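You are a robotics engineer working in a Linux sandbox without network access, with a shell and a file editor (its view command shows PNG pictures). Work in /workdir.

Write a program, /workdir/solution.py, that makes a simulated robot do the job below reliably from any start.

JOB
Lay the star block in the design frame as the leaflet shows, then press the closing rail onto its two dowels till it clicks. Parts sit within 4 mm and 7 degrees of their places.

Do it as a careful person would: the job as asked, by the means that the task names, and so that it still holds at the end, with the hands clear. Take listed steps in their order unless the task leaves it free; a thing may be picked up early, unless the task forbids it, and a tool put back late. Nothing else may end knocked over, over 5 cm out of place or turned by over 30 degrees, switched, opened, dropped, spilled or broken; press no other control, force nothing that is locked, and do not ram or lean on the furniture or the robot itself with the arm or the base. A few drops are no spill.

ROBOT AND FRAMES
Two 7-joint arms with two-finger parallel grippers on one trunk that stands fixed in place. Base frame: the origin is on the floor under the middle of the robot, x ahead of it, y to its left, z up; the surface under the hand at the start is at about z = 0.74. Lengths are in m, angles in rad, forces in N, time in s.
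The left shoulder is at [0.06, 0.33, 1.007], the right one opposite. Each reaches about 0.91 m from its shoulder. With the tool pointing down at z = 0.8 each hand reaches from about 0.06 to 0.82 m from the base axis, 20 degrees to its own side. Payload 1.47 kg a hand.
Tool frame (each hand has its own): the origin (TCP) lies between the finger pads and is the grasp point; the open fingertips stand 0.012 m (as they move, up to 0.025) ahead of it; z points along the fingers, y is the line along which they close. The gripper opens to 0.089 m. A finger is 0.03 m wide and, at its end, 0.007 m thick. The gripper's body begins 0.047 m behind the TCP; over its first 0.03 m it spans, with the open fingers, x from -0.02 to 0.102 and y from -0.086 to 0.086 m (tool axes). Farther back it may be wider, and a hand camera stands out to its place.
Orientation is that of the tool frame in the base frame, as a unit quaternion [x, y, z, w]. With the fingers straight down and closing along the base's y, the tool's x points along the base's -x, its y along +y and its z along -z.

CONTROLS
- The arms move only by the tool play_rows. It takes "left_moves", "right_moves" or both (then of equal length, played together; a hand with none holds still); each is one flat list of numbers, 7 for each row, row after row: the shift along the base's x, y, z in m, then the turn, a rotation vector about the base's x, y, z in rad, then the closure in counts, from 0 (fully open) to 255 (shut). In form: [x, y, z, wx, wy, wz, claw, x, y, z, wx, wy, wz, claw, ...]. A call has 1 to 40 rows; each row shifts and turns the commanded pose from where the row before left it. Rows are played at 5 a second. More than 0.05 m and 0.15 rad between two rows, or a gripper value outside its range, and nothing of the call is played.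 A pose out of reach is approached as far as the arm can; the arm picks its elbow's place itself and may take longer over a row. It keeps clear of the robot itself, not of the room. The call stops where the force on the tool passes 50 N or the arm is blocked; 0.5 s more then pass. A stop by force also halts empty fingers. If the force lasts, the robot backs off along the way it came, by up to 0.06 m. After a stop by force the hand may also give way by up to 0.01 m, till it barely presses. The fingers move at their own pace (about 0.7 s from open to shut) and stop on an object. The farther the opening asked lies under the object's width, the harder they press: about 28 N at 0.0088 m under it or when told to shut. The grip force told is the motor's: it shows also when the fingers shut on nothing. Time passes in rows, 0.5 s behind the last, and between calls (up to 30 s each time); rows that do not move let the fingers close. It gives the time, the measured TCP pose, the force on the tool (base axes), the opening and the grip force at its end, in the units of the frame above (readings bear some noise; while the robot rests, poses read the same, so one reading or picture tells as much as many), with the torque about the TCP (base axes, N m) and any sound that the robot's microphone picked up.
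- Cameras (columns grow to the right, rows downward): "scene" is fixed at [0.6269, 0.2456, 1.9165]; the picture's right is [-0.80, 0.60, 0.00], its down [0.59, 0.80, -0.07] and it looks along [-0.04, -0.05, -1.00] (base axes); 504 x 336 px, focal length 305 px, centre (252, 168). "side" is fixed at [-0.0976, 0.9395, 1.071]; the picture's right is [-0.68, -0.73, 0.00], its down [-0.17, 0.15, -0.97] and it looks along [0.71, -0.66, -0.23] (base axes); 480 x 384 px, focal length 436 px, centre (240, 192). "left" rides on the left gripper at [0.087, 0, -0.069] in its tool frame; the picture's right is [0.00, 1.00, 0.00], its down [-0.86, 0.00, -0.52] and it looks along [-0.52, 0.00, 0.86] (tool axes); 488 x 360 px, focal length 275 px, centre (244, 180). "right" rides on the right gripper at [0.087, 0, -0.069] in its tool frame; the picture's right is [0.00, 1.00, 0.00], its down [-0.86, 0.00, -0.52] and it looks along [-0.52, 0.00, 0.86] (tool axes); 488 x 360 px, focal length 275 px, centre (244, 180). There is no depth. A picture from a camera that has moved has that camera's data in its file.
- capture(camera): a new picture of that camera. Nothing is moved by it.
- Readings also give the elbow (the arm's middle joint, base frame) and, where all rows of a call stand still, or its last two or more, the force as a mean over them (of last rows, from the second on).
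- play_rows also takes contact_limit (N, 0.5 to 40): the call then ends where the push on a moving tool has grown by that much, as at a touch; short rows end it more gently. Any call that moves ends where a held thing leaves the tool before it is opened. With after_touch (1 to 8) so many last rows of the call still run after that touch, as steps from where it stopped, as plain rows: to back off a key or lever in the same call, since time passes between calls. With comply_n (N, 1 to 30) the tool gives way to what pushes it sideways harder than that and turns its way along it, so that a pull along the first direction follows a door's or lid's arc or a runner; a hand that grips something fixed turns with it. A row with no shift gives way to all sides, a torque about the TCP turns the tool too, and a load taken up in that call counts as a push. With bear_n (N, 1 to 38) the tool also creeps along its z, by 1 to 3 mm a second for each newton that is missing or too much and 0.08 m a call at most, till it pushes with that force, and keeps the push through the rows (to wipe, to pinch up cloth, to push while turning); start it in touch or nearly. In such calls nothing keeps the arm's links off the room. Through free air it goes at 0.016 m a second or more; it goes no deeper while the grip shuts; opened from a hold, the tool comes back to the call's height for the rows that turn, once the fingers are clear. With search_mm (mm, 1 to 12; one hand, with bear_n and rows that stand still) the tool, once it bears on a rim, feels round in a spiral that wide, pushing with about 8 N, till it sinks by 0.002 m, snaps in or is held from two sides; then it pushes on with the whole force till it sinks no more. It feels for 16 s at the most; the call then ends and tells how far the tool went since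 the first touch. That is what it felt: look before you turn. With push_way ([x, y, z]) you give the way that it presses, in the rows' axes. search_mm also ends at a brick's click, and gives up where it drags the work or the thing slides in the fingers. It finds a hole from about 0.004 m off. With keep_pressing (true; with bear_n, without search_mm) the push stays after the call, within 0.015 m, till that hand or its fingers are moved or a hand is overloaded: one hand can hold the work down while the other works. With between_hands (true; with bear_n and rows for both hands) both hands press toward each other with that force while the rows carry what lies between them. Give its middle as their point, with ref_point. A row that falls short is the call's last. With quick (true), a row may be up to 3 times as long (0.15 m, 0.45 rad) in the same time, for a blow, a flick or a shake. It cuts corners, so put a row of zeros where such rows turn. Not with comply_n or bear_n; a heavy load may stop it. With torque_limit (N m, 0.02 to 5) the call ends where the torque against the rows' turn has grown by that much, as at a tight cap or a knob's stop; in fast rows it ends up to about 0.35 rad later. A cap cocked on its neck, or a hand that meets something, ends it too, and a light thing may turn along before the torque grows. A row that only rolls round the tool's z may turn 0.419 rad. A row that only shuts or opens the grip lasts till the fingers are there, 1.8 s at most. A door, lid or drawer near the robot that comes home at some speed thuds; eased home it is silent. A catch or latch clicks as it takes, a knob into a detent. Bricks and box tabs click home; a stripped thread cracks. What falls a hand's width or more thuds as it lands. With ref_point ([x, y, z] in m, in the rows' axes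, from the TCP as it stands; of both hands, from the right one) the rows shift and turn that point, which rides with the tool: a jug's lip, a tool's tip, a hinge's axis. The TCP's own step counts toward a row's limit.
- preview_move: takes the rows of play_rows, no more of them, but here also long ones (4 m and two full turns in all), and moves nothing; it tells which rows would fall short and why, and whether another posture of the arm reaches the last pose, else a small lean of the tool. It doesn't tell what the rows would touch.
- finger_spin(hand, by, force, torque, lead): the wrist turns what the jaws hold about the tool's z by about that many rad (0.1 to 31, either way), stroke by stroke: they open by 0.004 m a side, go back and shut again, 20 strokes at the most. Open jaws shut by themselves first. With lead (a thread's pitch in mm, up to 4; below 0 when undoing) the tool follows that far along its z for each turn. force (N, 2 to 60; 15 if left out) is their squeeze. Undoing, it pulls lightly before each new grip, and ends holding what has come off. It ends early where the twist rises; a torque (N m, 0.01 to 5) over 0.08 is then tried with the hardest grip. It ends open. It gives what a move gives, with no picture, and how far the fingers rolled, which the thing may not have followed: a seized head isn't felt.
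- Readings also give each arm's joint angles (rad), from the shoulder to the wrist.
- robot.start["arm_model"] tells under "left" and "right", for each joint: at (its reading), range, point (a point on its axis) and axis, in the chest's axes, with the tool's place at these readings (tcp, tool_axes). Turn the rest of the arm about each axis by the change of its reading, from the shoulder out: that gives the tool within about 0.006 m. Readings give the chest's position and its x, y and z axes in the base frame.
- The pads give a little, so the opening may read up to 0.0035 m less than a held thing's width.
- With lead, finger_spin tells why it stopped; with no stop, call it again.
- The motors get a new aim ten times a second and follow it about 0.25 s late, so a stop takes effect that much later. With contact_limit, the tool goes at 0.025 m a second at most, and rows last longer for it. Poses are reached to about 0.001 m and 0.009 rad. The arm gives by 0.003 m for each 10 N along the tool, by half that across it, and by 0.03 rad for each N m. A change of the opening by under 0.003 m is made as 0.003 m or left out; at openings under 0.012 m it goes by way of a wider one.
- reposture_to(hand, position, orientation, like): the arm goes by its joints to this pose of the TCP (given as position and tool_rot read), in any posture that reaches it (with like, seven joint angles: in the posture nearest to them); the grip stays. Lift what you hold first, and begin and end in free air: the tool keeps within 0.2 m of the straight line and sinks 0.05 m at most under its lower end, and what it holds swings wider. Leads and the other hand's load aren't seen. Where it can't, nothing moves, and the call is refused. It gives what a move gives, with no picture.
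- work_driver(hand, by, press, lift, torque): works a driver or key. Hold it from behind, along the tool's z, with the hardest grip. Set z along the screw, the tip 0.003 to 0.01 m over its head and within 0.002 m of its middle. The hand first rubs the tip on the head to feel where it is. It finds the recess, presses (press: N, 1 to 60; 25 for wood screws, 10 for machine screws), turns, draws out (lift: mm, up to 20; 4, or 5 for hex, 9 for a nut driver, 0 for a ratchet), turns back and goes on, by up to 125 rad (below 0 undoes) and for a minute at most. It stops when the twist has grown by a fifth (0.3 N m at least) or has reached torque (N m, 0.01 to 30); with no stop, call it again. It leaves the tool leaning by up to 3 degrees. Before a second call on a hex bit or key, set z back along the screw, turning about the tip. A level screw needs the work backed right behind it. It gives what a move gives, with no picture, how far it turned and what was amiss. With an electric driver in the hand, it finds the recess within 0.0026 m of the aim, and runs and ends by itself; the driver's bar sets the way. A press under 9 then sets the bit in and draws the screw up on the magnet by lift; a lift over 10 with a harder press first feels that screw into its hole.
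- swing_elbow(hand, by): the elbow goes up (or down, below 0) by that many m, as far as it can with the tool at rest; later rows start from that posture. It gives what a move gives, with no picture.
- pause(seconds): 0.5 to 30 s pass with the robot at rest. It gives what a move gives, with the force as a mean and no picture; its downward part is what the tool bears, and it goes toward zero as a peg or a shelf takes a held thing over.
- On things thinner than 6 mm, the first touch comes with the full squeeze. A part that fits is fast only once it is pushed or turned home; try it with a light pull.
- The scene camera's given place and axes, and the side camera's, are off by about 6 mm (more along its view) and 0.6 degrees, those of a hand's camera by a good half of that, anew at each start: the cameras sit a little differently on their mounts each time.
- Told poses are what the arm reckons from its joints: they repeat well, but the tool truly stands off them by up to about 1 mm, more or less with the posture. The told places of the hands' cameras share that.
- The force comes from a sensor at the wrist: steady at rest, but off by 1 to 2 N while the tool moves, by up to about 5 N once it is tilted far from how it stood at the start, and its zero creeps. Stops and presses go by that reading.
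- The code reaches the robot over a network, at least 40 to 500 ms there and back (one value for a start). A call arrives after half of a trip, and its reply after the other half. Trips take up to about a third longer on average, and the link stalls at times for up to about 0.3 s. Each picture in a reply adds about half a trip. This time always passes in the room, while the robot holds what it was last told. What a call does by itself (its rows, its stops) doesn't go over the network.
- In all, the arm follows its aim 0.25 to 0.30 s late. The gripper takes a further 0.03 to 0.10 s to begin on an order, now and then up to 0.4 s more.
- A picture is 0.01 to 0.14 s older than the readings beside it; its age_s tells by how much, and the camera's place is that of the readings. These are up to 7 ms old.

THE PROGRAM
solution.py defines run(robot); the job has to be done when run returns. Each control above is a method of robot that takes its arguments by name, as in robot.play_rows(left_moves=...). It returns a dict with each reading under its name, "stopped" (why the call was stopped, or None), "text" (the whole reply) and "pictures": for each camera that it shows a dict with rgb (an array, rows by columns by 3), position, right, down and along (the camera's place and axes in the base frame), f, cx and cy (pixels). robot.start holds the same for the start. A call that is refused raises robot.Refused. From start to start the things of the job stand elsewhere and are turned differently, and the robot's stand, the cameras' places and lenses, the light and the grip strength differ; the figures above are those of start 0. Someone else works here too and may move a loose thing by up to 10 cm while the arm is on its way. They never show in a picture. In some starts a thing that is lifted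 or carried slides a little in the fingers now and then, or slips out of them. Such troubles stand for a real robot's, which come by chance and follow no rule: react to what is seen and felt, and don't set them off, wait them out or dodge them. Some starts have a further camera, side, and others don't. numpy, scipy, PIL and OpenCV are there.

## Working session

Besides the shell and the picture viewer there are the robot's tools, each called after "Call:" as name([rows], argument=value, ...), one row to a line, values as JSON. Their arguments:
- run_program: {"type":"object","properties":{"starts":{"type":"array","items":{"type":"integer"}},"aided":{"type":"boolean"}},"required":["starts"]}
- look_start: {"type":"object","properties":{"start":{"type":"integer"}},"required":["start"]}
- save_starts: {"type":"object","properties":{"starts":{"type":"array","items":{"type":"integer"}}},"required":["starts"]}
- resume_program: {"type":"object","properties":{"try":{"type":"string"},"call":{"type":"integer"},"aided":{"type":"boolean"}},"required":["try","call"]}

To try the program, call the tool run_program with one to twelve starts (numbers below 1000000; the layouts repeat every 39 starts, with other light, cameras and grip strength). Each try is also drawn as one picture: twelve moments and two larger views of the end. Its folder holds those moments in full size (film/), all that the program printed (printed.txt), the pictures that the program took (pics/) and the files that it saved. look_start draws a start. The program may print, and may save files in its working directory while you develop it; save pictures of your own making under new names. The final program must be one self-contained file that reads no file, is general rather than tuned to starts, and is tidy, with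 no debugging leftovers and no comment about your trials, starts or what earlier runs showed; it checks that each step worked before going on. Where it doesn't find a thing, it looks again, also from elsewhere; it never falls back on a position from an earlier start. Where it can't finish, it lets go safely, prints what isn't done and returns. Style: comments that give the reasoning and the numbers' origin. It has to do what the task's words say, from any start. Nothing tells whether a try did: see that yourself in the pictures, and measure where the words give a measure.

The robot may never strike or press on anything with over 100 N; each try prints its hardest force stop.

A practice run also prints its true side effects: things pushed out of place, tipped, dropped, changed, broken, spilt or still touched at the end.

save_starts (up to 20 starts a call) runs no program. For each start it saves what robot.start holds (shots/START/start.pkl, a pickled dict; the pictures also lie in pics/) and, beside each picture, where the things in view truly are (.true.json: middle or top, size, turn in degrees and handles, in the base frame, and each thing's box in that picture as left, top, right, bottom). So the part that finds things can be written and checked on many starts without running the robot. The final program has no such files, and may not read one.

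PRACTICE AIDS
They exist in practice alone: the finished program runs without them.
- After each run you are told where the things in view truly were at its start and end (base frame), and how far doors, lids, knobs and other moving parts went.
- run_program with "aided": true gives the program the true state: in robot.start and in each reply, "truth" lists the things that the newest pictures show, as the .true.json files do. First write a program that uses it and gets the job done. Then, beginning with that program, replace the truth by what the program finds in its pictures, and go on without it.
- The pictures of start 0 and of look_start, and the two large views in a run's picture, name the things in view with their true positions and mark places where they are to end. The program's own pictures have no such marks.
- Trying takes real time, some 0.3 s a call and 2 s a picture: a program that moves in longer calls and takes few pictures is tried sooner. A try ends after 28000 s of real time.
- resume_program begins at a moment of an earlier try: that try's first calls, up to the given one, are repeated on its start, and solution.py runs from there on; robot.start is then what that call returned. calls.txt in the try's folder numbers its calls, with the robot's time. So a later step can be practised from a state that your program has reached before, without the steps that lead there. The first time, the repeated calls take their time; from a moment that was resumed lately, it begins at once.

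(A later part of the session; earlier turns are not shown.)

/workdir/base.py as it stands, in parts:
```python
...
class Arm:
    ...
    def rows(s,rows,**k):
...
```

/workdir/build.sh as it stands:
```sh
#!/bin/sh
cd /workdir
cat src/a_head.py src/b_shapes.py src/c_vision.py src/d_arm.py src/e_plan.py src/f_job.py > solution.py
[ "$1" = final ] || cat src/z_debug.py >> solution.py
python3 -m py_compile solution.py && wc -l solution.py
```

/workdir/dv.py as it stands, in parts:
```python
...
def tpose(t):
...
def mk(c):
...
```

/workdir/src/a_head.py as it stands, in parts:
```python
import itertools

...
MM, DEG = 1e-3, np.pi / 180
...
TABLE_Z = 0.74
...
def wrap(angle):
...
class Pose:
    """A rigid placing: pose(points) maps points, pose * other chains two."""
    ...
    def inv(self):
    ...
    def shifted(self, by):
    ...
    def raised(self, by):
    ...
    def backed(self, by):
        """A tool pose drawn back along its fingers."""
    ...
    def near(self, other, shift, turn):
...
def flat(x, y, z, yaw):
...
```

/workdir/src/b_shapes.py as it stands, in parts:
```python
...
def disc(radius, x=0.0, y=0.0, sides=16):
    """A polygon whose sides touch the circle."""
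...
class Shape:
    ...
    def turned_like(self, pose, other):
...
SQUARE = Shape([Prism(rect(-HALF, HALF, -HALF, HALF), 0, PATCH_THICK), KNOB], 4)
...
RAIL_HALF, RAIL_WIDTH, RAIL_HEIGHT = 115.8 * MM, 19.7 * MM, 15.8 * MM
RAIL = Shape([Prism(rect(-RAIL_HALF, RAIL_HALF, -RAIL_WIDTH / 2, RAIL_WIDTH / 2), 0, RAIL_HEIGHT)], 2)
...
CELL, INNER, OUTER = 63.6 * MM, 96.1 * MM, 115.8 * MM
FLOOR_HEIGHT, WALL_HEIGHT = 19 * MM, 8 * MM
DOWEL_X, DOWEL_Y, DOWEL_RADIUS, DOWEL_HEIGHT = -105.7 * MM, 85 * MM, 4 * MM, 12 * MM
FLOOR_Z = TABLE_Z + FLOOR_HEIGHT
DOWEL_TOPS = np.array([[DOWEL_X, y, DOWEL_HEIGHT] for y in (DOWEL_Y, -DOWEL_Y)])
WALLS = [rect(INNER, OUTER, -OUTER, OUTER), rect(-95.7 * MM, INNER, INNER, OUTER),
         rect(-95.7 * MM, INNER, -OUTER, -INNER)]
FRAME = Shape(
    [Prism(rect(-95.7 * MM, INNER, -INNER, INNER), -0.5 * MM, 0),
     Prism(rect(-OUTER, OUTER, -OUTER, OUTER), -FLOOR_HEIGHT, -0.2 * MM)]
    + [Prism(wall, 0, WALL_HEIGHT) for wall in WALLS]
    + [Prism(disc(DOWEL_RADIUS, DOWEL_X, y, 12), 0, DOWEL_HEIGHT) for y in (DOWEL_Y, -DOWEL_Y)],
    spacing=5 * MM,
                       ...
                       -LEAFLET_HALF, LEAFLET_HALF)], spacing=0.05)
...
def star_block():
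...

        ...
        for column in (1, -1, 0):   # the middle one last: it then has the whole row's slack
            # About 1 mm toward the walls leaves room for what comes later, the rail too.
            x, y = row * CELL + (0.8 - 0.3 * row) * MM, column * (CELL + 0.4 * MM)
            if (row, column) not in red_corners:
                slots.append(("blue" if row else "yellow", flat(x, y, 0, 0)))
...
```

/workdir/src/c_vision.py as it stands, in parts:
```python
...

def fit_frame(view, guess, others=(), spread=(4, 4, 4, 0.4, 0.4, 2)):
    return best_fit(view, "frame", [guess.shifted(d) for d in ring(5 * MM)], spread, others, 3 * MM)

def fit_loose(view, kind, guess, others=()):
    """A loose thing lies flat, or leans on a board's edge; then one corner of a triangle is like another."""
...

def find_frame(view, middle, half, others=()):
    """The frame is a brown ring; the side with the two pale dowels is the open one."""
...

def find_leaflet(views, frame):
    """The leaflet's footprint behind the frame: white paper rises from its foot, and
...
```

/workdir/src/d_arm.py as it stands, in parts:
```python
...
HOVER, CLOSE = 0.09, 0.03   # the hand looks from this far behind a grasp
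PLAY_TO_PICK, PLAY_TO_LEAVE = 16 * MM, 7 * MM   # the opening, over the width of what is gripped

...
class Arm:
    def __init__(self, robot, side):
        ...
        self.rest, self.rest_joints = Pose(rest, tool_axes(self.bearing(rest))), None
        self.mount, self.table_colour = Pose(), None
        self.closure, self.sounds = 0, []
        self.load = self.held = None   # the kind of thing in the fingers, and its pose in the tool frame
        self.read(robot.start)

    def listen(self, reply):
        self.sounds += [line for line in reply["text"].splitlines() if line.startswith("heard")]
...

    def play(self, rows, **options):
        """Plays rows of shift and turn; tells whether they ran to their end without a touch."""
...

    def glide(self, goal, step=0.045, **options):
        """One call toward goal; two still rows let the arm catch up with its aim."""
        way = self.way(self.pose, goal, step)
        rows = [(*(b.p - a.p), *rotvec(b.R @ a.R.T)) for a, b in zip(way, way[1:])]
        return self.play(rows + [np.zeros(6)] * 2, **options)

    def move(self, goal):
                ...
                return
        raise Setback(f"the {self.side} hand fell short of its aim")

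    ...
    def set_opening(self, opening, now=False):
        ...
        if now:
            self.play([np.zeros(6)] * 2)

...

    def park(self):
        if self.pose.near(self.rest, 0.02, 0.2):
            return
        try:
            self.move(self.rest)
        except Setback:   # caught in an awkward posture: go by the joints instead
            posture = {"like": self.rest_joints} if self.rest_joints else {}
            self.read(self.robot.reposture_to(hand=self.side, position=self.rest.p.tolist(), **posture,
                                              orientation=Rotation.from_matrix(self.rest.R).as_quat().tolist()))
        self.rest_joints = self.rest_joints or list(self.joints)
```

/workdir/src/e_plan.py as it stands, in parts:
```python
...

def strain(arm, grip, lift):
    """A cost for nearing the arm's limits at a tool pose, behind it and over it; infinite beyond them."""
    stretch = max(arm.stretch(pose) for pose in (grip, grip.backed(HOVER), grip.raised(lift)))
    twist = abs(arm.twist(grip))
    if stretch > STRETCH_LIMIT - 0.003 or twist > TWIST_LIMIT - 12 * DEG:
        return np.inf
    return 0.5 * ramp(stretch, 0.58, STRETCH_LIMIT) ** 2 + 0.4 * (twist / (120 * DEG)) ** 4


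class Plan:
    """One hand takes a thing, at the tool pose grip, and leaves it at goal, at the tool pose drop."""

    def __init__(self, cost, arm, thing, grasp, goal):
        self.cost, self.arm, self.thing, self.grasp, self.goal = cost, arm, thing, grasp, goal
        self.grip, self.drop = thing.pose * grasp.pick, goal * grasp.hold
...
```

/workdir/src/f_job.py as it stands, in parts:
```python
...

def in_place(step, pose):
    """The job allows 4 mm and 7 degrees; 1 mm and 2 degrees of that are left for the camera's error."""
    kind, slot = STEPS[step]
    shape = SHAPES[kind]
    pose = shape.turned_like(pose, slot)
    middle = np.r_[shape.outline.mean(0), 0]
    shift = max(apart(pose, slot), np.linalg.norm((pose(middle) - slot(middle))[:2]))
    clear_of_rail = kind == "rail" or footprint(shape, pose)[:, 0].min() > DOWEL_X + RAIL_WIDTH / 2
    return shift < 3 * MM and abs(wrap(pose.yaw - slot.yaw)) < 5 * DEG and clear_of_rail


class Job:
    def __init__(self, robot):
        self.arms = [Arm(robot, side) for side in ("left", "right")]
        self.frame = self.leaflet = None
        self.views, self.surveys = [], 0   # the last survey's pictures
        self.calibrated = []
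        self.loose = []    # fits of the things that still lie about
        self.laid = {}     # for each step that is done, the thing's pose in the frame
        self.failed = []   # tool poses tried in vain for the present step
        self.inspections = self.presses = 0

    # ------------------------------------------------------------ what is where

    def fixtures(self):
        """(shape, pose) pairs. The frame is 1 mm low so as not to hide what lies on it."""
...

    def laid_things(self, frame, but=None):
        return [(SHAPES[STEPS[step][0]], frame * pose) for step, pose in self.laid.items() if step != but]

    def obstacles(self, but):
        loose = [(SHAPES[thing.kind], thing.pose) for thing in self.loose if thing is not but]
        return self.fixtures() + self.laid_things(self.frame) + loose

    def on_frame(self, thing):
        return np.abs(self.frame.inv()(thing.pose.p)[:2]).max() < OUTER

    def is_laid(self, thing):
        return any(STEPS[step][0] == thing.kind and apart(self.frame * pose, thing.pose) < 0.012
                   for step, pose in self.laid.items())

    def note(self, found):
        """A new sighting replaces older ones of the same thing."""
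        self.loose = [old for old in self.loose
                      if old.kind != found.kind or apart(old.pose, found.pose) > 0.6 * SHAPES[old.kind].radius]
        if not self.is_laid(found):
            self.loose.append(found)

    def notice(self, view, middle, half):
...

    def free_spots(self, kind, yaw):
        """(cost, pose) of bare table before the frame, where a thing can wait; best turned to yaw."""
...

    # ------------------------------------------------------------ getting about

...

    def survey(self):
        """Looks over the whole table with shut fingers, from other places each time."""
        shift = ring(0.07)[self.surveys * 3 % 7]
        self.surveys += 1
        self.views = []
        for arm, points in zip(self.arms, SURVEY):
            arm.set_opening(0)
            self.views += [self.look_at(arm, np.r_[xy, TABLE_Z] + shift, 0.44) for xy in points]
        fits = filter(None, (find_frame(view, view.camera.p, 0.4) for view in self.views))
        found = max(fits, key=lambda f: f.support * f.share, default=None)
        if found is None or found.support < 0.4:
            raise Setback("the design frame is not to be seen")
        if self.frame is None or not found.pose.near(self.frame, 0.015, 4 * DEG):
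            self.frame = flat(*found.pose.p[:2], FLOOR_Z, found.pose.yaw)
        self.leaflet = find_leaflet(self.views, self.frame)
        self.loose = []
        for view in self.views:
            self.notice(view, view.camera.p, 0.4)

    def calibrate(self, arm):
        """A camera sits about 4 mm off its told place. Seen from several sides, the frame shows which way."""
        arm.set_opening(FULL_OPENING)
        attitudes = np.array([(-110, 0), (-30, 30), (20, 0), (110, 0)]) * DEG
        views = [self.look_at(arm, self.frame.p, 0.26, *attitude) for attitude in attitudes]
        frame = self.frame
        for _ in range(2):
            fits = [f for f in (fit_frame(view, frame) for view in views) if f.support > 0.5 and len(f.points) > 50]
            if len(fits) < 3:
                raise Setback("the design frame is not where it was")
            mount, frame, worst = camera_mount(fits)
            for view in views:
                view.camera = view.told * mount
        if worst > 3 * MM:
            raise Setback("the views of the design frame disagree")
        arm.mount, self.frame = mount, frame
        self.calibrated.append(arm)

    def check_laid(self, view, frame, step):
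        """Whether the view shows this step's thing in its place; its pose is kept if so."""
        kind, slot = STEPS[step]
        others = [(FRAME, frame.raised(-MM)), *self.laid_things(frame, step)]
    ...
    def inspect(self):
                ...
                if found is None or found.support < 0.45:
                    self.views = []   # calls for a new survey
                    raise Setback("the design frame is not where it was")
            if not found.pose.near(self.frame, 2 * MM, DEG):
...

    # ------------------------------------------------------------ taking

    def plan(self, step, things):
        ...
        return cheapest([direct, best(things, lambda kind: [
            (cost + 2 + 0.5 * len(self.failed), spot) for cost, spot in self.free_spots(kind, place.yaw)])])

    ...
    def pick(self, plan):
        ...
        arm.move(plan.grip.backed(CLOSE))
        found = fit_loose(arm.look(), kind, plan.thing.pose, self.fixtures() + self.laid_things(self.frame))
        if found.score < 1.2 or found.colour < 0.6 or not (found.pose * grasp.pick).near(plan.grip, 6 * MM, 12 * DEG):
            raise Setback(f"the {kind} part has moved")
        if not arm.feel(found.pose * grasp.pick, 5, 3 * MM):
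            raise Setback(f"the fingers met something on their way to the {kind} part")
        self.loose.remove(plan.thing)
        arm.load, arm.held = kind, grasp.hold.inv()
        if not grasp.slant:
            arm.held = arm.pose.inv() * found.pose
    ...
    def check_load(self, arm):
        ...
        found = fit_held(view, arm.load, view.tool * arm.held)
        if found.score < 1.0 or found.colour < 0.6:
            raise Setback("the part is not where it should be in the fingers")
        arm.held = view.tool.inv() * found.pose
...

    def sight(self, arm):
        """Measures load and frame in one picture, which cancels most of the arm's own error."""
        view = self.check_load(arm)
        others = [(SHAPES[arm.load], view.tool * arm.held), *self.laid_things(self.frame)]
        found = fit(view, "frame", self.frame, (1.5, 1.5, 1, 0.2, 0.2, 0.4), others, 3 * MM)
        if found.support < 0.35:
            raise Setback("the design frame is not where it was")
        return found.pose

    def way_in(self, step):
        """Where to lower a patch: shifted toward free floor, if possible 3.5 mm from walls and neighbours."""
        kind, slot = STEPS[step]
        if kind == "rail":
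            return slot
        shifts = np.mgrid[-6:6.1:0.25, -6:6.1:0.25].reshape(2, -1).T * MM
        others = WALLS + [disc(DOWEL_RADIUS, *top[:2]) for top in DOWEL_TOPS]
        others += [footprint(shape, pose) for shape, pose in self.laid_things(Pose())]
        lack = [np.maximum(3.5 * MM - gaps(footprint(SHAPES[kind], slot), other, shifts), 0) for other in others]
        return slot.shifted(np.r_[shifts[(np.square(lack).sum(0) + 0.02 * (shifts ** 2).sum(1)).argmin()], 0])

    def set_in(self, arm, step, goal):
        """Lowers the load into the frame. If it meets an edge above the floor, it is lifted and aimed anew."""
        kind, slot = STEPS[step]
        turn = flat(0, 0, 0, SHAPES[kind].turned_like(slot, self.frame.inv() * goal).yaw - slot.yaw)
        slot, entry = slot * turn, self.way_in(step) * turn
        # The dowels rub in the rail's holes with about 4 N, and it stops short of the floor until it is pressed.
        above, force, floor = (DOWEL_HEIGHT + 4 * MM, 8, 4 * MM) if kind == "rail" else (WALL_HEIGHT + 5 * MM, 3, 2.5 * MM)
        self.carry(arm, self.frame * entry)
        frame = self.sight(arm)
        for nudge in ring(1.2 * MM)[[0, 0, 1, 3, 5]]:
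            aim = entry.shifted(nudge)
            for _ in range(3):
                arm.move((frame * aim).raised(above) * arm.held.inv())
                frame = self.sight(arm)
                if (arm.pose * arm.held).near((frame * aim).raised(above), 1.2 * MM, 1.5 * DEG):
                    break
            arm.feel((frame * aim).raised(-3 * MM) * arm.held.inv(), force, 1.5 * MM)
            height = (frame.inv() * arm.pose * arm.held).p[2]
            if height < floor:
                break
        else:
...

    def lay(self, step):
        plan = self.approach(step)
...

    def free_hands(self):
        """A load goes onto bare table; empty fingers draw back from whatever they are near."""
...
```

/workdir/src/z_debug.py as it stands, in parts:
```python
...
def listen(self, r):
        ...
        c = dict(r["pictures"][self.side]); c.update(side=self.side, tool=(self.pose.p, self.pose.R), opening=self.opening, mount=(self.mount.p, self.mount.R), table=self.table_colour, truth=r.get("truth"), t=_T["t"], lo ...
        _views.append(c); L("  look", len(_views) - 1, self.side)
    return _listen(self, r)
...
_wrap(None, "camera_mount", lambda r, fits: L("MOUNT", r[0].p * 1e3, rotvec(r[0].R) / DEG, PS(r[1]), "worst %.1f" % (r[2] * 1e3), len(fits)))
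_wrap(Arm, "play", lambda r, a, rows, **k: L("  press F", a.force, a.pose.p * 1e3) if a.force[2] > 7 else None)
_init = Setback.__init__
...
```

Call:
resume_program(try="010_start14", call=440)

```text
start 14: the program ran to its end; ended at 788 s after 17 calls; force stops 0; side effects: st rail is still touched; picture: runs/012_start14/film.png
truly, at the start (base frame, m): design frame middle [0.645, 0.065, 0.755], turned -91.0 degrees; yellow square patch middle [0.646, 0.367, 0.759], turned -80.0 degrees; blue square patch middle [0.472, 0.356, 0.751], turned 177.0 degrees; red triangle patch middle [0.487, -0.125, 0.759], turned -122.0 degrees; white triangle patch middle [0.545, -0.221, 0.759], turned -95.0 degrees; blue square patch middle [0.441, 0.234, 0.751], turned 124.0 degrees; red triangle patch middle [0.628, -0.226, 0.759], turned 1.0 degrees; white triangle patch middle [0.609, -0.359, 0.759], turned 12.0 degrees; blue square patch middle [0.62, 0.483, 0.759], turned 27.0 degrees; red triangle patch middle [0.709, -0.355, 0.759], turned -120.0 degrees; white triangle patch middle [0.633, -0.141, 0.759], turned 176.0 degrees; blue square patch middle [0.668, 0.275, 0.759], turned -68.0 degrees; red triangle patch middle [0.832, -0.212, 0.752], turned 31.0 degrees; white triangle patch middle [0.468, -0.309, 0.758], turned -142.0 degrees; closing rail middle [0.735, 0.378, 0.756], turned -83.0 degrees; star block triangle parts board middle [0.629, -0.225, 0.744], turned -92.0 degrees
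truly, at the end (base frame, m): design frame middle [0.643, 0.065, 0.755], turned -92.0 degrees; yellow square patch middle [0.644, 0.065, 0.77], turned -92.0 degrees; blue square patch middle [0.579, 0.003, 0.77], turned 178.0 degrees; red triangle patch middle [0.64, 0.004, 0.77], turned -92.0 degrees; white triangle patch middle [0.643, 0.002, 0.77], turned 88.0 degrees; blue square patch middle [0.705, -0.001, 0.771], turned 88.0 degrees; red triangle patch middle [0.706, 0.062, 0.77], turned -2.0 degrees; white triangle patch middle [0.579, 0.066, 0.771], turned -1.0 degrees; blue square patch middle [0.708, 0.127, 0.77], turned -2.0 degrees; red triangle patch middle [0.582, 0.067, 0.77], turned 178.0 degrees; white triangle patch middle [0.709, 0.064, 0.77], turned 178.0 degrees; blue square patch middle [0.583, 0.132, 0.77], turned -92.0 degrees; red triangle patch middle [0.647, 0.129, 0.77], turned 88.0 degrees; white triangle patch middle [0.645, 0.131, 0.77], turned -92.0 degrees; closing rail middle [0.538, 0.069, 0.769], turned 88.0 degrees; star block triangle parts board middle [0.629, -0.225, 0.744], turned -92.0 degrees
d in row 12 (left hand): the force on the tool changed by as much as was asked; the commanded pose now lies on the row's line, as far along as the tool got ['t: 758.0', "stopped in row 12 (left hand): the force on the tool changed by as much as was asked; the commanded pose now lies on the row's line, as far along as the tool got"]
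 search [536.    2.3 794.1] [-1.1, -0.1, 2.6] 0.02 stopped: stopped in row 2 (left hand): it sank and bears again, or is held from two sides; the commanded pose is now the measured one ['t: 763.5', 'the left tool went since the first touch: [-0.0004, -0.0001, -0.0079]', 'stopped in row 2 (left hand): it sank and bears again, or is held from two sides; the commanded pose is now the measured one']
 up [537.    2.1 812.9] [0.2, -0.2, -0.5] 0.02 stopped: None ['t: 765.8']
 down (0.001, 0, 0) [536.9   2.2 804.6] [-0.5, 0.1, -0.2] 0.02 stopped: stopped in row 10 (left hand): the force on the tool changed by as much as was asked; the commanded pose now lies on the row's line, as far along as the tool got ['t: 768.5', "stopped in row 10 (left hand): the force on the tool changed by as much as was asked; the commanded pose now lies on the row's line, as far along as the tool got"]
 search [535.9   2.8 793.9] [-0.9, -0.5, 2.2] 0.02 stopped: stopped in row 2 (left hand): it sank and bears again, or is held from two sides; the commanded pose is now the measured one ['t: 771.8', 'the left tool went since the first touch: [-0.001, 0.0004, -0.0108]', 'stopped in row 2 (left hand): it sank and bears again, or is held from two sides; the commanded pose is now the measured one']
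 up [535.8   2.2 813. ] [-0.2, -0.2, -0.8] 0.02 stopped: None ['t: 774.1']
 down (0, 0, 0.015) [535.8   2.6 803.3] [-0.3, 0.3, -0.4] 0.02 stopped: stopped in row 11 (left hand): the force on the tool changed by as much as was asked; the commanded pose now lies on the row's line, as far along as the tool got ['t: 776.9', "stopped in row 11 (left hand): the force on the tool changed by as much as was asked; the commanded pose now lies on the row's line, as far along as the tool got"]
 search [535.3   2.9 793.2] [-1.3, 0.7, 2.1] 0.02 stopped: stopped in row 2 (left hand): it sank and bears again, or is held from two sides; the commanded pose is now the measured one ['t: 787.8', 'the left tool went since the first touch: [-0.0005, 0.0008, -0.0093]', 'stopped in row 2 (left hand): it sank and bears again, or is held from two sides; the commanded pose is now the measured one']
```

```bash
cd /workdir && cut -c1-200 runs/012_start14/printed.txt | sed "s/stopped in row [0-9]* (left hand): //; s/the commanded pose.*//" | cut -c1-150
```

```text
start [536.8   3.6 806.6] [-0.2, 0.4, 0.1] 0.02 stopped: None ['t: 723.1']
search [536.9   1.5 795.3] [-1.1, 0.6, 2.6] 0.02 stopped: it sank and bears again, or is held from two sides; 
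 up [537.2  -1.8 814.6] [0.0, 0.1, -0.7] 0.02 stopped: None ['t: 730.1']
 down (0, -0.003, 0) [537.1  -1.8 806.2] [-0.4, -0.2, 0.2] 0.02 stopped: the force on the tool changed by as much as was asked; 
 search [536.5   1.5 794.6] [-0.5, 0.0, 1.6] 0.02 stopped: it sank and bears again, or is held from two sides; 
 up [538.9   2.6 813.7] [0.0, 0.1, -0.7] 0.02 stopped: None ['t: 744.7']
 down (0.0025, 0.001, 0) [539.7   2.4 805.8] [-0.3, -0.2, 0.4] 0.02 stopped: the force on the tool changed by as much as was asked; 
 search [536.    1.9 794.6] [-0.4, 0.0, 1.8] 0.02 stopped: it sank and bears again, or is held from two sides; 
 up [535.7   3.2 813.5] [0.1, 0.2, -0.5] 0.02 stopped: None ['t: 755.0']
 down (0, 0.0012, 0) [536.4   2.6 802.4] [-0.4, -0.7, 0.6] 0.02 stopped: the force on the tool changed by as much as was asked; 
 search [536.    2.3 794.1] [-1.1, -0.1, 2.6] 0.02 stopped: it sank and bears again, or is held from two sides; 
 up [537.    2.1 812.9] [0.2, -0.2, -0.5] 0.02 stopped: None ['t: 765.8']
 down (0.001, 0, 0) [536.9   2.2 804.6] [-0.5, 0.1, -0.2] 0.02 stopped: the force on the tool changed by as much as was asked; 
 search [535.9   2.8 793.9] [-0.9, -0.5, 2.2] 0.02 stopped: it sank and bears again, or is held from two sides; 
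 up [535.8   2.2 813. ] [-0.2, -0.2, -0.8] 0.02 stopped: None ['t: 774.1']
 down (0, 0, 0.015) [535.8   2.6 803.3] [-0.3, 0.3, -0.4] 0.02 stopped: the force on the tool changed by as much as was asked; 
 search [535.3   2.9 793.2] [-1.3, 0.7, 2.1] 0.02 stopped: it sank and bears again, or is held from two sides; 
```

```bash
cd /workdir && python3 - <<'E'
def sub(p,old,new,n=1):
    s=open(p).read(); assert s.count(old)>=1,(p,old); open(p,'w').write(s.replace(old,new))
def between(p,a,b,new):
    s=open(p).read(); i=s.index(a); j=s.index(b,i) if b else len(s); open(p,'w').write(s[:i]+new+s[j:])

# ---- shapes: nominal places; the aim's offsets go to the job
p='src/b_shapes.py'
sub(p,'''            # About 1 mm toward the walls leaves room for what comes later, the rail too.
            x, y = row * CELL + (0.8 - 0.3 * row) * MM, column * (CELL + 0.4 * MM)
''','''            x, y = row * CELL, column * CELL
''')

# ---- vision
p='src/c_vision.py'
between(p,'def fit_frame(','def fit_loose(','''def fit_frame(view, guess, others=()):
    guesses = [guess.shifted(d) for d in ring(5 * MM)]
    return best_fit(view, "frame", guesses, (4, 4, 4, 0.4, 0.4, 2), others, 3 * MM)


''')
between(p,'def find_frame(','def find_leaflet(','''def find_frame(view, middle, half, known, contents):
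    """The frame is a brown ring; the side with the two pale dowels is the open one.

    Once it is known, it is taken to face about as before, since contents(pose) may hide its marks.
    """
    def template(points):
        out = np.abs(points).max(-1)
        return band(out, INNER, OUTER, MM), band(out, 0.08, 0.09, MM) + band(out, 0.124, 0.134, MM)

    top = np.r_[middle[:2], FLOOR_Z + WALL_HEIGHT / 2]
    for place in matches(view, "frame", top, half, template, 0.19, np.arange(0, 90, 2) * DEG)[:1]:
        guess = flat(*place.p[:2], FLOOR_Z, place.yaw)
        turns = SQUARE.turns(guess) if known is None else [SQUARE.turned_like(guess, known)]
        fits = [fit_frame(view, turn, contents(turn)) for turn in turns]
        return max(fits, key=lambda f: f.support + 0.1 * view.likeness(WOOD, f.pose(DOWEL_TOPS)))
    return None


''')

# ---- arm
p='src/d_arm.py'
sub(p,'''        self.mount, self.table_colour = Pose(), None
''','''        self.mount, self.table_colour = Pose(), None
        self.bias = None   # once calibrated: how much this arm reckons the frame off its common place
''')
sub(p,'''        self.load = self.held = None   # the kind of thing in the fingers, and its pose in the tool frame
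''','''        self.load = self.held = None   # the kind of thing in the fingers, and its pose in the tool frame
        self.origin = None             # where that thing lay
        self.stuck = False
''')
between(p,'    def play(self','    def glide(','''    def send(self, rows, **options):
        """Plays rows of shift and turn, and gives the reason for a stop, if there was one."""
        moves = [float(number) for row in rows[:40] for number in (*row, self.closure)]
        return self.read(self.robot.play_rows(**{self.side + "_moves": moves}, **options))["stopped"]

    def play(self, rows, **options):
        """Tells whether the rows ran to their end. Any stop but a touch that was asked for is a setback."""
        stopped = self.send(rows, **options)
        if stopped and "as much as was asked" not in stopped:
            raise Setback(stopped)
        return not stopped

''')
sub(p,'''        return self.play(rows + [np.zeros(6)] * 2, **options)''','''        return self.play(rows + STILL, **options)''')
sub(p,'''            self.play([np.zeros(6)] * 2)''','''            self.play(STILL)''')
sub(p,'''PLAY_TO_PICK, PLAY''','''STILL = [np.zeros(6)] * 2   # rows that let the arm catch up with its aim
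PLAY_TO_PICK, PLAY''')
sub(p,'''        """One call toward goal; two still rows let the arm catch up with its aim."""
''','')
sub(p,'''        raise Setback(f"the {self.side} hand fell short of its aim")''','''        self.stuck = True
        raise Setback(f"the {self.side} hand fell short of its aim")''')
between(p,'    def park(self)',None,'''    def park(self):
        """The elbow wanders from move to move, which costs reach; at rest it is put back as it first was there."""
        if not self.pose.near(self.rest, 0.02, 0.2):
            with contextlib.suppress(Setback):   # then the way by the joints below gets it there
                self.move(self.rest)
        wandered = self.rest_joints and np.abs(np.subtract(self.joints, self.rest_joints)).max() > 0.7
        if wandered or not self.pose.near(self.rest, 0.02, 0.2):
            posture = {"like": self.rest_joints} if self.rest_joints else {}
            self.read(self.robot.reposture_to(hand=self.side, position=self.rest.p.tolist(), **posture,
                                              orientation=Rotation.from_matrix(self.rest.R).as_quat().tolist()))
        self.rest_joints, self.stuck = self.rest_joints or list(self.joints), False
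''')
sub('src/a_head.py','import itertools','import contextlib\nimport itertools')

# ---- plan: keep away from the folded elbow too
p='src/e_plan.py'
between(p,'def strain(','class Plan','''def strain(arm, grip, lift):
    """A cost for nearing the arm's limits at a tool pose, behind it and over it; infinite beyond them.

    Under a stretch of 0.2 m the elbow is folded flat.
    """
    stretches = [arm.stretch(pose) for pose in (grip, grip.backed(HOVER), grip.raised(lift))]
    twist = abs(arm.twist(grip))
    if max(stretches) > STRETCH_LIMIT - 0.003 or twist > TWIST_LIMIT - 12 * DEG:
        return np.inf
    return (0.5 * ramp(max(stretches), 0.58, STRETCH_LIMIT) ** 2 + 3 * ramp(min(stretches), 0.29, 0.17) ** 2
            + 0.4 * (twist / (120 * DEG)) ** 4)


''')

# ---- job
p='src/f_job.py'
between(p,'def in_place(','class Job','''def in_place(step, pose):
    """The job allows 4 mm and 7 degrees; 1 mm and 2 degrees of that are left for the camera's error."""
    kind, slot = STEPS[step]
    shape = SHAPES[kind]
    pose = shape.turned_like(pose, slot)
    middle = np.r_[shape.outline.mean(0), 0]
    shift = np.linalg.norm((pose(middle) - slot(middle))[:2])
    clear_of_rail = kind == "rail" or footprint(shape, pose)[:, 0].min() > DOWEL_X + RAIL_WIDTH / 2
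    return shift < 3 * MM and abs(wrap(pose.yaw - slot.yaw)) < 5 * DEG and clear_of_rail


def aim_for(step):
    """Patches go up to 1 mm toward the walls, which leaves room for the later ones and the rail."""
    kind, slot = STEPS[step]
    row, column = np.round(slot.p[:2] / CELL)
    return slot if kind == "rail" else slot.shifted(np.array([0.8 - 0.3 * row, 0.6 * column, 0]) * MM)


''')
sub(p,'''        self.calibrated = []
''','')
between(p,'    def fixtures(self)','    def note(self','''    def laid_things(self, frame, but=None):
        """(shape, pose) pairs; like the frame below, 1 mm low so as not to hide a neighbour's edge."""
        return [(SHAPES[STEPS[step][0]], frame * pose.raised(-MM)) for step, pose in self.laid.items() if step != but]

    def fixtures(self):
        return [(FRAME, self.frame.raised(-MM)), (LEAFLET, self.leaflet * LEAFLET_AXES), *self.laid_things(self.frame)]

    def obstacles(self, but):
        return self.fixtures() + [(SHAPES[thing.kind], thing.pose) for thing in self.loose if thing is not but]

    def on_frame(self, thing):
        return np.abs(self.frame.inv()(thing.pose.p)[:2]).max() < OUTER + 0.01

    def is_laid(self, thing):
        """Compared in the picture, where an error of depth doesn't count."""
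        pivot, view = SHAPES[thing.kind].pivot, thing.view
        return any(np.linalg.norm(view.project((self.frame * pose)(pivot)) - view.project(thing.pose(pivot)))
                   < 0.014 * view.pixels_per_metre(thing.pose.p)
                   for step, pose in self.laid.items() if STEPS[step][0] == thing.kind)

''')
between(p,'    def free_spots(','    # ------------------------------------------------------------ getting about','''    def free_spots(self, kind, yaw, count):
        """(cost, pose) on the best places of bare table where a thing can wait; best turned to yaw."""
        shape, obstacles, spots = SHAPES[kind], self.obstacles(None), []
        for x, y in np.mgrid[0.31:0.47:0.05, -0.2:0.41:0.05].reshape(2, -1).T:   # near the robot, so in easy reach
            spot = flat(x, y, TABLE_Z, yaw)
            area = spot(shape.face * [1.3, 1.3, 0])
            bare = max(view.likeness("table", area) for view in self.views)
            crowd = sum(crowding(area + offset, obstacles) for offset in ring(0.02))
            spots.append((10 * (1 - bare) + crowd + 2 * np.hypot(x - 0.39, y - 0.05), spot))
        turns = (0,) if shape is RAIL else (0, 45 * DEG, -45 * DEG, 90 * DEG, -90 * DEG, np.pi)
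        return [(cost + 0.4 * abs(turn), pose) for cost, spot in sorted(spots, key=lambda pair: pair[0])[:count]
                for turn in turns for pose in shape.turns(spot * flat(0, 0, 0, turn))]

''')
between(p,'    def survey(self)','    # ------------------------------------------------------------ taking','''    def survey(self):
        """Looks over the whole table with shut fingers, from other places each time."""
        shift = ring(0.07)[self.surveys * 3 % 7]
        self.surveys += 1
        views = []
        for arm, points in zip(self.arms, SURVEY):
            arm.set_opening(0)
            views += [self.look_at(arm, np.r_[xy, TABLE_Z] + shift, 0.44) for xy in points]
        known = self.frame if self.laid else None
        fits = filter(None, (find_frame(view, view.camera.p, 0.4, known, self.laid_things) for view in views))
        found = max(fits, key=lambda f: f.support * min(len(f.points), 200), default=None)
        if found is None or found.support < 0.4:
            raise Setback("the design frame is not to be seen")
        if self.frame is None or not found.pose.near(self.frame, 0.015, 4 * DEG):
            self.frame = flat(*found.pose.p[:2], FLOOR_Z, found.pose.yaw)
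        self.leaflet = find_leaflet(views, self.frame)
        self.views, self.loose, self.lost = views, [], False
        for view in views:
            self.notice(view, view.camera.p, 0.4)

    def calibrate(self, arm):
        """A camera sits about 4 mm off its told place. Seen from several sides, the frame shows which way."""
        arm.set_opening(FULL_OPENING)
        attitudes = np.array([(-110, 0), (-30, 30), (20, 0), (110, 0)]) * DEG
        views = [self.look_at(arm, self.frame.p, 0.26, *attitude) for attitude in attitudes]
        frame = self.frame
        for _ in range(2):
            fits = [f for f in (fit_frame(view, frame) for view in views) if f.support > 0.5 and len(f.points) > 50]
            if len(fits) < 3:
                self.lost = True
                raise Setback("the design frame is not where it was")
            mount, frame, worst = camera_mount(fits)
            for view in views:
                view.camera = view.told * mount
        if worst > 3 * MM:
            raise Setback("the views of the design frame disagree")
        # Each arm errs by about 1 mm in its own way; much more than that, and the frame has been moved.
        if all(other.bias is None for other in self.arms) or not frame.near(self.frame, 6 * MM, 1.5 * DEG):
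            self.frame = frame
        arm.mount, arm.bias = mount, frame.p - self.frame.p

    def track_frame(self, arm, view):
        """The frame's pose in this view. A narrow search can't jump to a neighbouring
        edge; a wide one counts only if it fits clearly better, as after a shove."""
        def contents(frame):
            load = [(SHAPES[arm.load], view.tool * arm.held)] if arm.load else []
            return load + self.laid_things(frame)

        guess = self.frame.shifted(arm.bias)
        found = fit(view, "frame", guess, (1.5, 1.5, 1, 0.2, 0.2, 0.4), contents(guess), 1.2 * MM)
        searches = (lambda: fit_frame(view, guess, contents(guess)),
                    lambda: find_frame(view, guess.p, 0.15, guess, contents))
        for search in searches:
            wide = search() if found.support < 0.65 else None
            if wide and wide.support > max(found.support + 0.15, 0.6) and len(wide.points) > 60:
                found = wide
                self.frame = flat(*(wide.pose.p - arm.bias)[:2], self.frame.p[2], wide.pose.yaw)
        if found.support < 0.4:
            self.lost = True
            raise Setback("the design frame is not where it was")
        return found.pose

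    def check_laid(self, view, frame, step):
        """Whether the view shows this step's thing in its place; its pose is kept if so."""
        kind = STEPS[step][0]
        others = [(FRAME, frame.raised(-MM)), *self.laid_things(frame, step)]
        guess = frame * self.laid[step]
        found = best_fit(view, kind, [guess], (5, 5, 0.7, 1, 1, 8), others, 4 * MM)
        pose = frame.inv() * found.pose
        good = found.support > 0.55 and found.colour > 0.7 and found.share > 0.3 and in_place(step, pose)
        if good:
            self.laid[step] = flat(*pose.p[:2], 0, pose.yaw)
        return good

    def inspect(self):
        """Looks the frame over from above. What three views fail to show in its place counts as not laid."""
        arm, doubted = self.nearest_arm(self.frame.p), set(self.laid)
        arm.set_opening(FULL_OPENING)
        for twist in (0, 70 * DEG, -70 * DEG):
            view = self.look_at(arm, self.frame.p, 0.26, twist, 20 * DEG)
            frame = self.track_frame(arm, view)
            doubted = {step for step in doubted if not self.check_laid(view, frame, step)}
            if not doubted:
                break
        for step in doubted:
            del self.laid[step]
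        self.notice(view, self.frame.p, 0.2)

''')
sub(p,'''        self.inspections = self.presses = 0
''','''        self.lost = True   # something is not where it was thought to be, which calls for a survey
        self.presses = 0
''')
sub(p,"self.free_spots(kind, place.yaw)","self.free_spots(kind, place.yaw, 3)")
sub(p,"self.views = []   # calls for a new survey\n                raise Setback(f\"no","self.lost = True\n                raise Setback(f\"no")
sub(p,"plan.thing.pose, self.fixtures() + self.laid_things(self.frame))","plan.thing.pose, self.fixtures())")
sub(p,'''        if not arm.feel(found.pose * grasp.pick, 5, 3 * MM):
            raise Setback(f"the fingers met something on their way to the {kind} part")
        self.loose.remove(plan.thing)
        arm.load, arm.held = kind, grasp.hold.inv()
''','''        grip = found.pose * grasp.pick
        if not arm.feel(grip, 5, 3 * MM) and not arm.pose.near(grip, 3 * MM, 3 * DEG):
            raise Setback(f"the fingers met something on their way to the {kind} part")
        self.loose.remove(plan.thing)
        arm.load, arm.held, arm.origin = kind, grasp.hold.inv(), found.pose
''')
sub(p,"if found.score < 1.0 or found.colour < 0.6:\n            raise Setback(\"the part is not where","if found.score < 1.0 or found.colour < 0.35:   # the hand's shadow dulls the colour\n            raise Setback(\"the part is not where")
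between(p,'    def sight(self','    def lay(self','''    def sight(self, arm):
        """Measures load and frame in one picture, which cancels most of the arm's own error."""
        return self.track_frame(arm, self.check_load(arm))

    def way_in(self, step):
        """Where to lower a patch: shifted toward free floor, if possible 3.5 mm from walls and neighbours."""
        kind, aim = STEPS[step][0], aim_for(step)
        if kind == "rail":
            return aim
        shifts = np.mgrid[-12:12.1:0.25, -12:12.1:0.25].reshape(2, -1).T * MM
        others = WALLS + [disc(DOWEL_RADIUS, *top[:2]) for top in DOWEL_TOPS]
        others += [footprint(shape, pose) for shape, pose in self.laid_things(Pose())]
        lack = [np.maximum(3.5 * MM - gaps(footprint(SHAPES[kind], aim), other, shifts), 0) for other in others]
        return aim.shifted(np.r_[shifts[(np.square(lack).sum(0) + 0.002 * (shifts ** 2).sum(1)).argmin()], 0])

    def hover(self, arm, frame, target):
        """Brings the load to a pose in the frame, measuring and correcting. Gives the frame as last seen."""
        for _ in range(3):
            arm.move(frame * target * arm.held.inv())
            frame = self.sight(arm)
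            load, goal = arm.pose * arm.held, frame * target
            if apart(load, goal) < 0.9 * MM and load.near(goal, 2.5 * MM, 1.5 * DEG):
                break
        return frame

    def lower(self, arm, frame, entry):
        """Lowers the load into the frame. If it meets an edge above the floor, it is lifted and aimed anew."""
        # The dowels rub in the rail's holes with about 4 N, and it stops short of the floor until it is pressed.
        rail = arm.load == "rail"
        above, force, floor = (DOWEL_HEIGHT + 4 * MM, 7, 4.5 * MM) if rail else (WALL_HEIGHT + 5 * MM, 3, 2.8 * MM)

        def is_down():
            return (frame.inv() * arm.pose * arm.held).p[2] < floor

        for nudge in ring(1.2 * MM)[[0, 0, 1, 3, 5]]:
            frame = self.hover(arm, frame, entry.shifted(nudge).raised(above))
            arm.feel(frame * entry.shifted(nudge).raised(-3 * MM) * arm.held.inv(), force, 1.5 * MM)
            if rail and not is_down():
                arm.send(STILL, bear_n=12, search_mm=4, push_way=[0, 0, -1])
            if is_down():
                return frame
        raise Setback(f"the {arm.load} part does not go into its place")

    def slide(self, arm, goal):
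        """Moves a patch that has touched the floor level to its goal; neighbours that are in the way yield."""
        for lift in (0.5 * MM, 0, 0):
            load = arm.pose * arm.held
            if not lift and apart(load, goal) < 0.6 * MM:
                break
            level = flat(*goal.p[:2], lift, goal.yaw) * flat(*load.p[:2], 0, load.yaw).inv()
            if not arm.feel(level * arm.pose, 3, MM):
                break

    def set_in(self, arm, step, goal):
        kind, slot = STEPS[step]
        turn = flat(0, 0, 0, SHAPES[kind].turned_like(slot, self.frame.inv() * goal).yaw - slot.yaw)
        entry = self.way_in(step) * turn
        self.carry(arm, self.frame * entry)
        frame = self.lower(arm, self.sight(arm), entry)
        if kind != "rail":
            self.slide(arm, frame * aim_for(step) * turn)
        arm.release()
        self.laid[step] = aim_for(step)
        view = arm.look()
        if not self.check_laid(view, self.track_frame(arm, view), step):
            self.inspect()
            if step not in self.laid:
                raise Setback(f"the {kind} part does not lie in its place")

''')
between(p,'    def free_hands(self)',None,'''    def put_away(self, arm):
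        """Sets a load down on bare table, or else where it came from."""
        lying = arm.pose * arm.held
        arm.move(arm.pose.raised(max(CARRY_Z - lying.p[2], 0)))
        yaw = self.frame.yaw + np.pi / 2 if arm.load == "rail" else lying.yaw
        spots = self.free_spots(arm.load, yaw, 25) + [(4, arm.origin)]
        points, obstacles = hand_points(arm.opening + PLAY_TO_LEAVE), self.obstacles(None)

        def cost(option):
            tool = option[1] * arm.held.inv()
            return option[0] + strain(arm, tool, 0.05) + crowding(tool(points), obstacles)

        self.set_down(arm, arm.origin if arm.stuck else min(spots, key=cost)[1])

    def free_hands(self):
        """Afterwards no hand holds or touches anything."""
        for arm in self.arms:
            if arm.holds():
                self.put_away(arm)
            elif arm.load or arm.pose.p[2] < CARRY_Z + 0.04:
                arm.release()
                self.notice(arm.look(), arm.pose.p, 0.2)
            if arm.stuck:
                arm.park()

    def work(self):
        """Goes on from whatever is known to be done."""
        self.free_hands()
        if self.lost:
            self.survey()
        for arm in reversed(self.arms):
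            if arm.bias is None:
                self.calibrate(arm)
        if self.laid or self.failed:
            self.inspect()
        for _ in range(2 * len(STEPS)):   # a part may have to be set down once for a better grasp
            if not self.missing():
                break
            self.lay(self.missing()[0])
            if self.missing() == [RAIL_STEP] and not self.failed:
                self.inspect()
        else:
            raise Setback("no grasp serves for the next part")
        if not self.clicked():
            self.press_rail()
        self.inspect()
        if self.missing():
            raise Setback("a part has left its place")

    def let_go(self):
        """Leaves both hands empty and at rest, whatever else fails."""
        with contextlib.suppress(*self.troubles):
            self.free_hands()
        for arm in self.arms:
            with contextlib.suppress(*self.troubles):
                if arm.holds():   # nowhere to take it: straight down onto whatever is there
                    arm.feel(arm.pose.raised(TABLE_Z - (arm.pose * arm.held).p[2]), 3, 3 * MM)
                    arm.release()
                arm.park()

    def undone(self):
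        parts = [f"{STEPS[step][0]} part (step {step + 1} of {len(STEPS)}) not laid" for step in self.missing()]
        return parts + ([] if self.clicked() else ["rail not clicked home"])


def run(robot):
    job = Job(robot)
    for _ in range(30):
        try:
            job.work()
            outcome = "Done: the star block is laid and the rail has clicked home."
            break
        except job.troubles as why:
            print(f"Looking again: {why}.")
    else:
        outcome = f"Not done: {'; '.join(job.undone()) or 'the finished block could not be checked'}."
    job.let_go()
    print(outcome)
''')
sub(p,'''        self.frame = self.leaflet = None
''','''        self.troubles = (Setback, robot.Refused)
        self.frame = self.leaflet = None
''')

p='src/z_debug.py'
sub(p,'''_wrap(Arm, "play", lambda''','''_wrap(Arm, "park", before=lambda a: a.pose.near(a.rest, 0.02, 0.2) or L("  park", a.side), after=lambda r, a: np.abs(np.subtract(a.joints, a.rest_joints)).max() > 0.3 and L("  joints", a.side, np.subtract(a.joints, a.rest_joints)))
_wrap(Arm, "send", lambda r, a, rows, **k: r and "as much as" not in r and L("  STOP", r[:110], a.pose.p * 1e3))
_wrap(Job, "slide", lambda r, j, a, g: L("  slid", (g.inv() * a.pose * a.held).p * 1e3))
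_wrap(Arm, "play", lambda''')
sub(p,'''L("  look", len(_views) - 1, self.side)''','''L("  look", len(_views) - 1, self.side)''')
E
./build.sh && python3 t9.py 0 1 8 12 17 28 37 | tail -7
```

```text
1501 solution.py
0 noleaf bL5 bL5 wL15 rL15 rL15 wL15 wL15 rR15 yL5 bL5 bL15 rR25 wL35 raL45*s38(7.3) 2s
1 noleaf bL5 bL5 wL15 rL15 rL15 wL5 wL15 rR15 yL5 bL5 bR5 rR25 wR5 raL15 2s
8 noleaf bL5 bL5 wL15 rR15 rR15 wL5 wR15 rR5 yL5 bL5 bR25 rR15 wR5 raL0 2s
12 noleaf bL5 bR15 wL15 rL15 rR15 wL15 wR15 rR15 yL5 bL5 bL5 rR55(2.6) wR25 raL15 2s
17 noleaf bL5 bL5 wL15 rL15 rR25 wL5 wR15 rL5 yL5 bL5 bL15 rR15 wR5 raL0(2.0) 2s
28 noleaf bL5 bL5 wL15 rL15 rL15 wL15 wL15 rR15 yL5 bL5 bR15 rL45 wR5 raL0 2s
37 noleaf bL5 bR5 wR15 rR15 rR15 wL5 wR15 rR5 yL5 bL5 bL5 rR15 wR5 raL0 2s
```

```bash
cd /workdir && cat > u14.py <<'E'
exec(open('dv.py').read())
V=load(sys.argv[1])
for i in map(int,sys.argv[2:]):
    c=V[i];v=mk(c);T=[(*tpose(t),t) for t in c['truth']]
    F=[P for k,P,t in T if k=='frame'];F=flat(*F[0].p[:2],FLOOR_Z,F[0].yaw+np.pi/2)
    laid={}
    for s,(kind,slot) in enumerate(STEPS):
        for k,P,t in T:
            if k==kind and apart(P,F*slot)<.006 and t['tilt']<2 and t['foot_top_z'][0]<.763:
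                q=SHAPES[k].turned_like(F.inv()*P,slot);laid[s]=flat(*q.p[:2],0,q.yaw)
    j=Job.__new__(Job);j.frame=F;j.leaflet=F*flat(.2,0,-.019,0);out=[]
    for s in [None]+sorted(laid):
        j.laid={k:p for k,p in laid.items() if k!=s};j.loose=[]
        j.notice(v,F.p,.14)
        out.append('%s:%s'%(s,','.join('%s%.0f/%.0f/t%.0f'%(t.kind[0],apart(t.pose,F*laid[s])*1e3 if s is not None else 99,(t.pose.p[2]-FLOOR_Z)*1e3,t.pose.tilt/DEG) for t in j.loose if j.on_frame(t))))
    print(i,*out)
E
time python3 u14.py 010_start14 188 203 & python3 u14.py 010_start14 204 201; wait
```

```text
188 None: 0:b0/2/t1 1:b1/2/t1 2:w1/2/t0 3:r1/5/t4 4:r0/5/t1 5:w1/1/t2 6:w1/1/t1 7:r0/4/t2 8:y2/0/t2 9:b0/3/t1 10:b1/2/t1 11:r0/5/t2 12:w1/2/t1
203 None: 0:b0/2/t1 1:b1/1/t0 2:w1/1/t1 3:r2/7/t4 4:r0/6/t1 5:w0/2/t1 6:w2/2/t0 7:r1/5/t1 8:y2/1/t1 9:b1/1/t1 10:b1/1/t0 11:r0/5/t2 12:w1/1/t0 13:r2/2/t2
204 None: 0:b1/3/t0 1:b3/6/t1 2:w1/2/t1 3:r2/6/t3 4:r1/5/t2 5:w1/2/t0 6:w2/2/t1 7:r1/4/t1 8:y2/1/t0 9:b0/3/t1 10:b1/1/t0 11:r1/4/t2 12:w2/2/t0 13:r1/-0/t1
201 None: 0:b2/-0/t1 1:b2/-1/t1 2:w2/2/t0 3:r2/-0/t4 4:r2/1/t3 5:w1/1/t4 6:w2/-1/t1 7:r3/4/t2 8:y2/-0/t1 9: 10:b1/0/t0 11: 12: 13:r3/5/t0
real	0m36.055s
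user	0m35.588s
sys	0m0.232s
```

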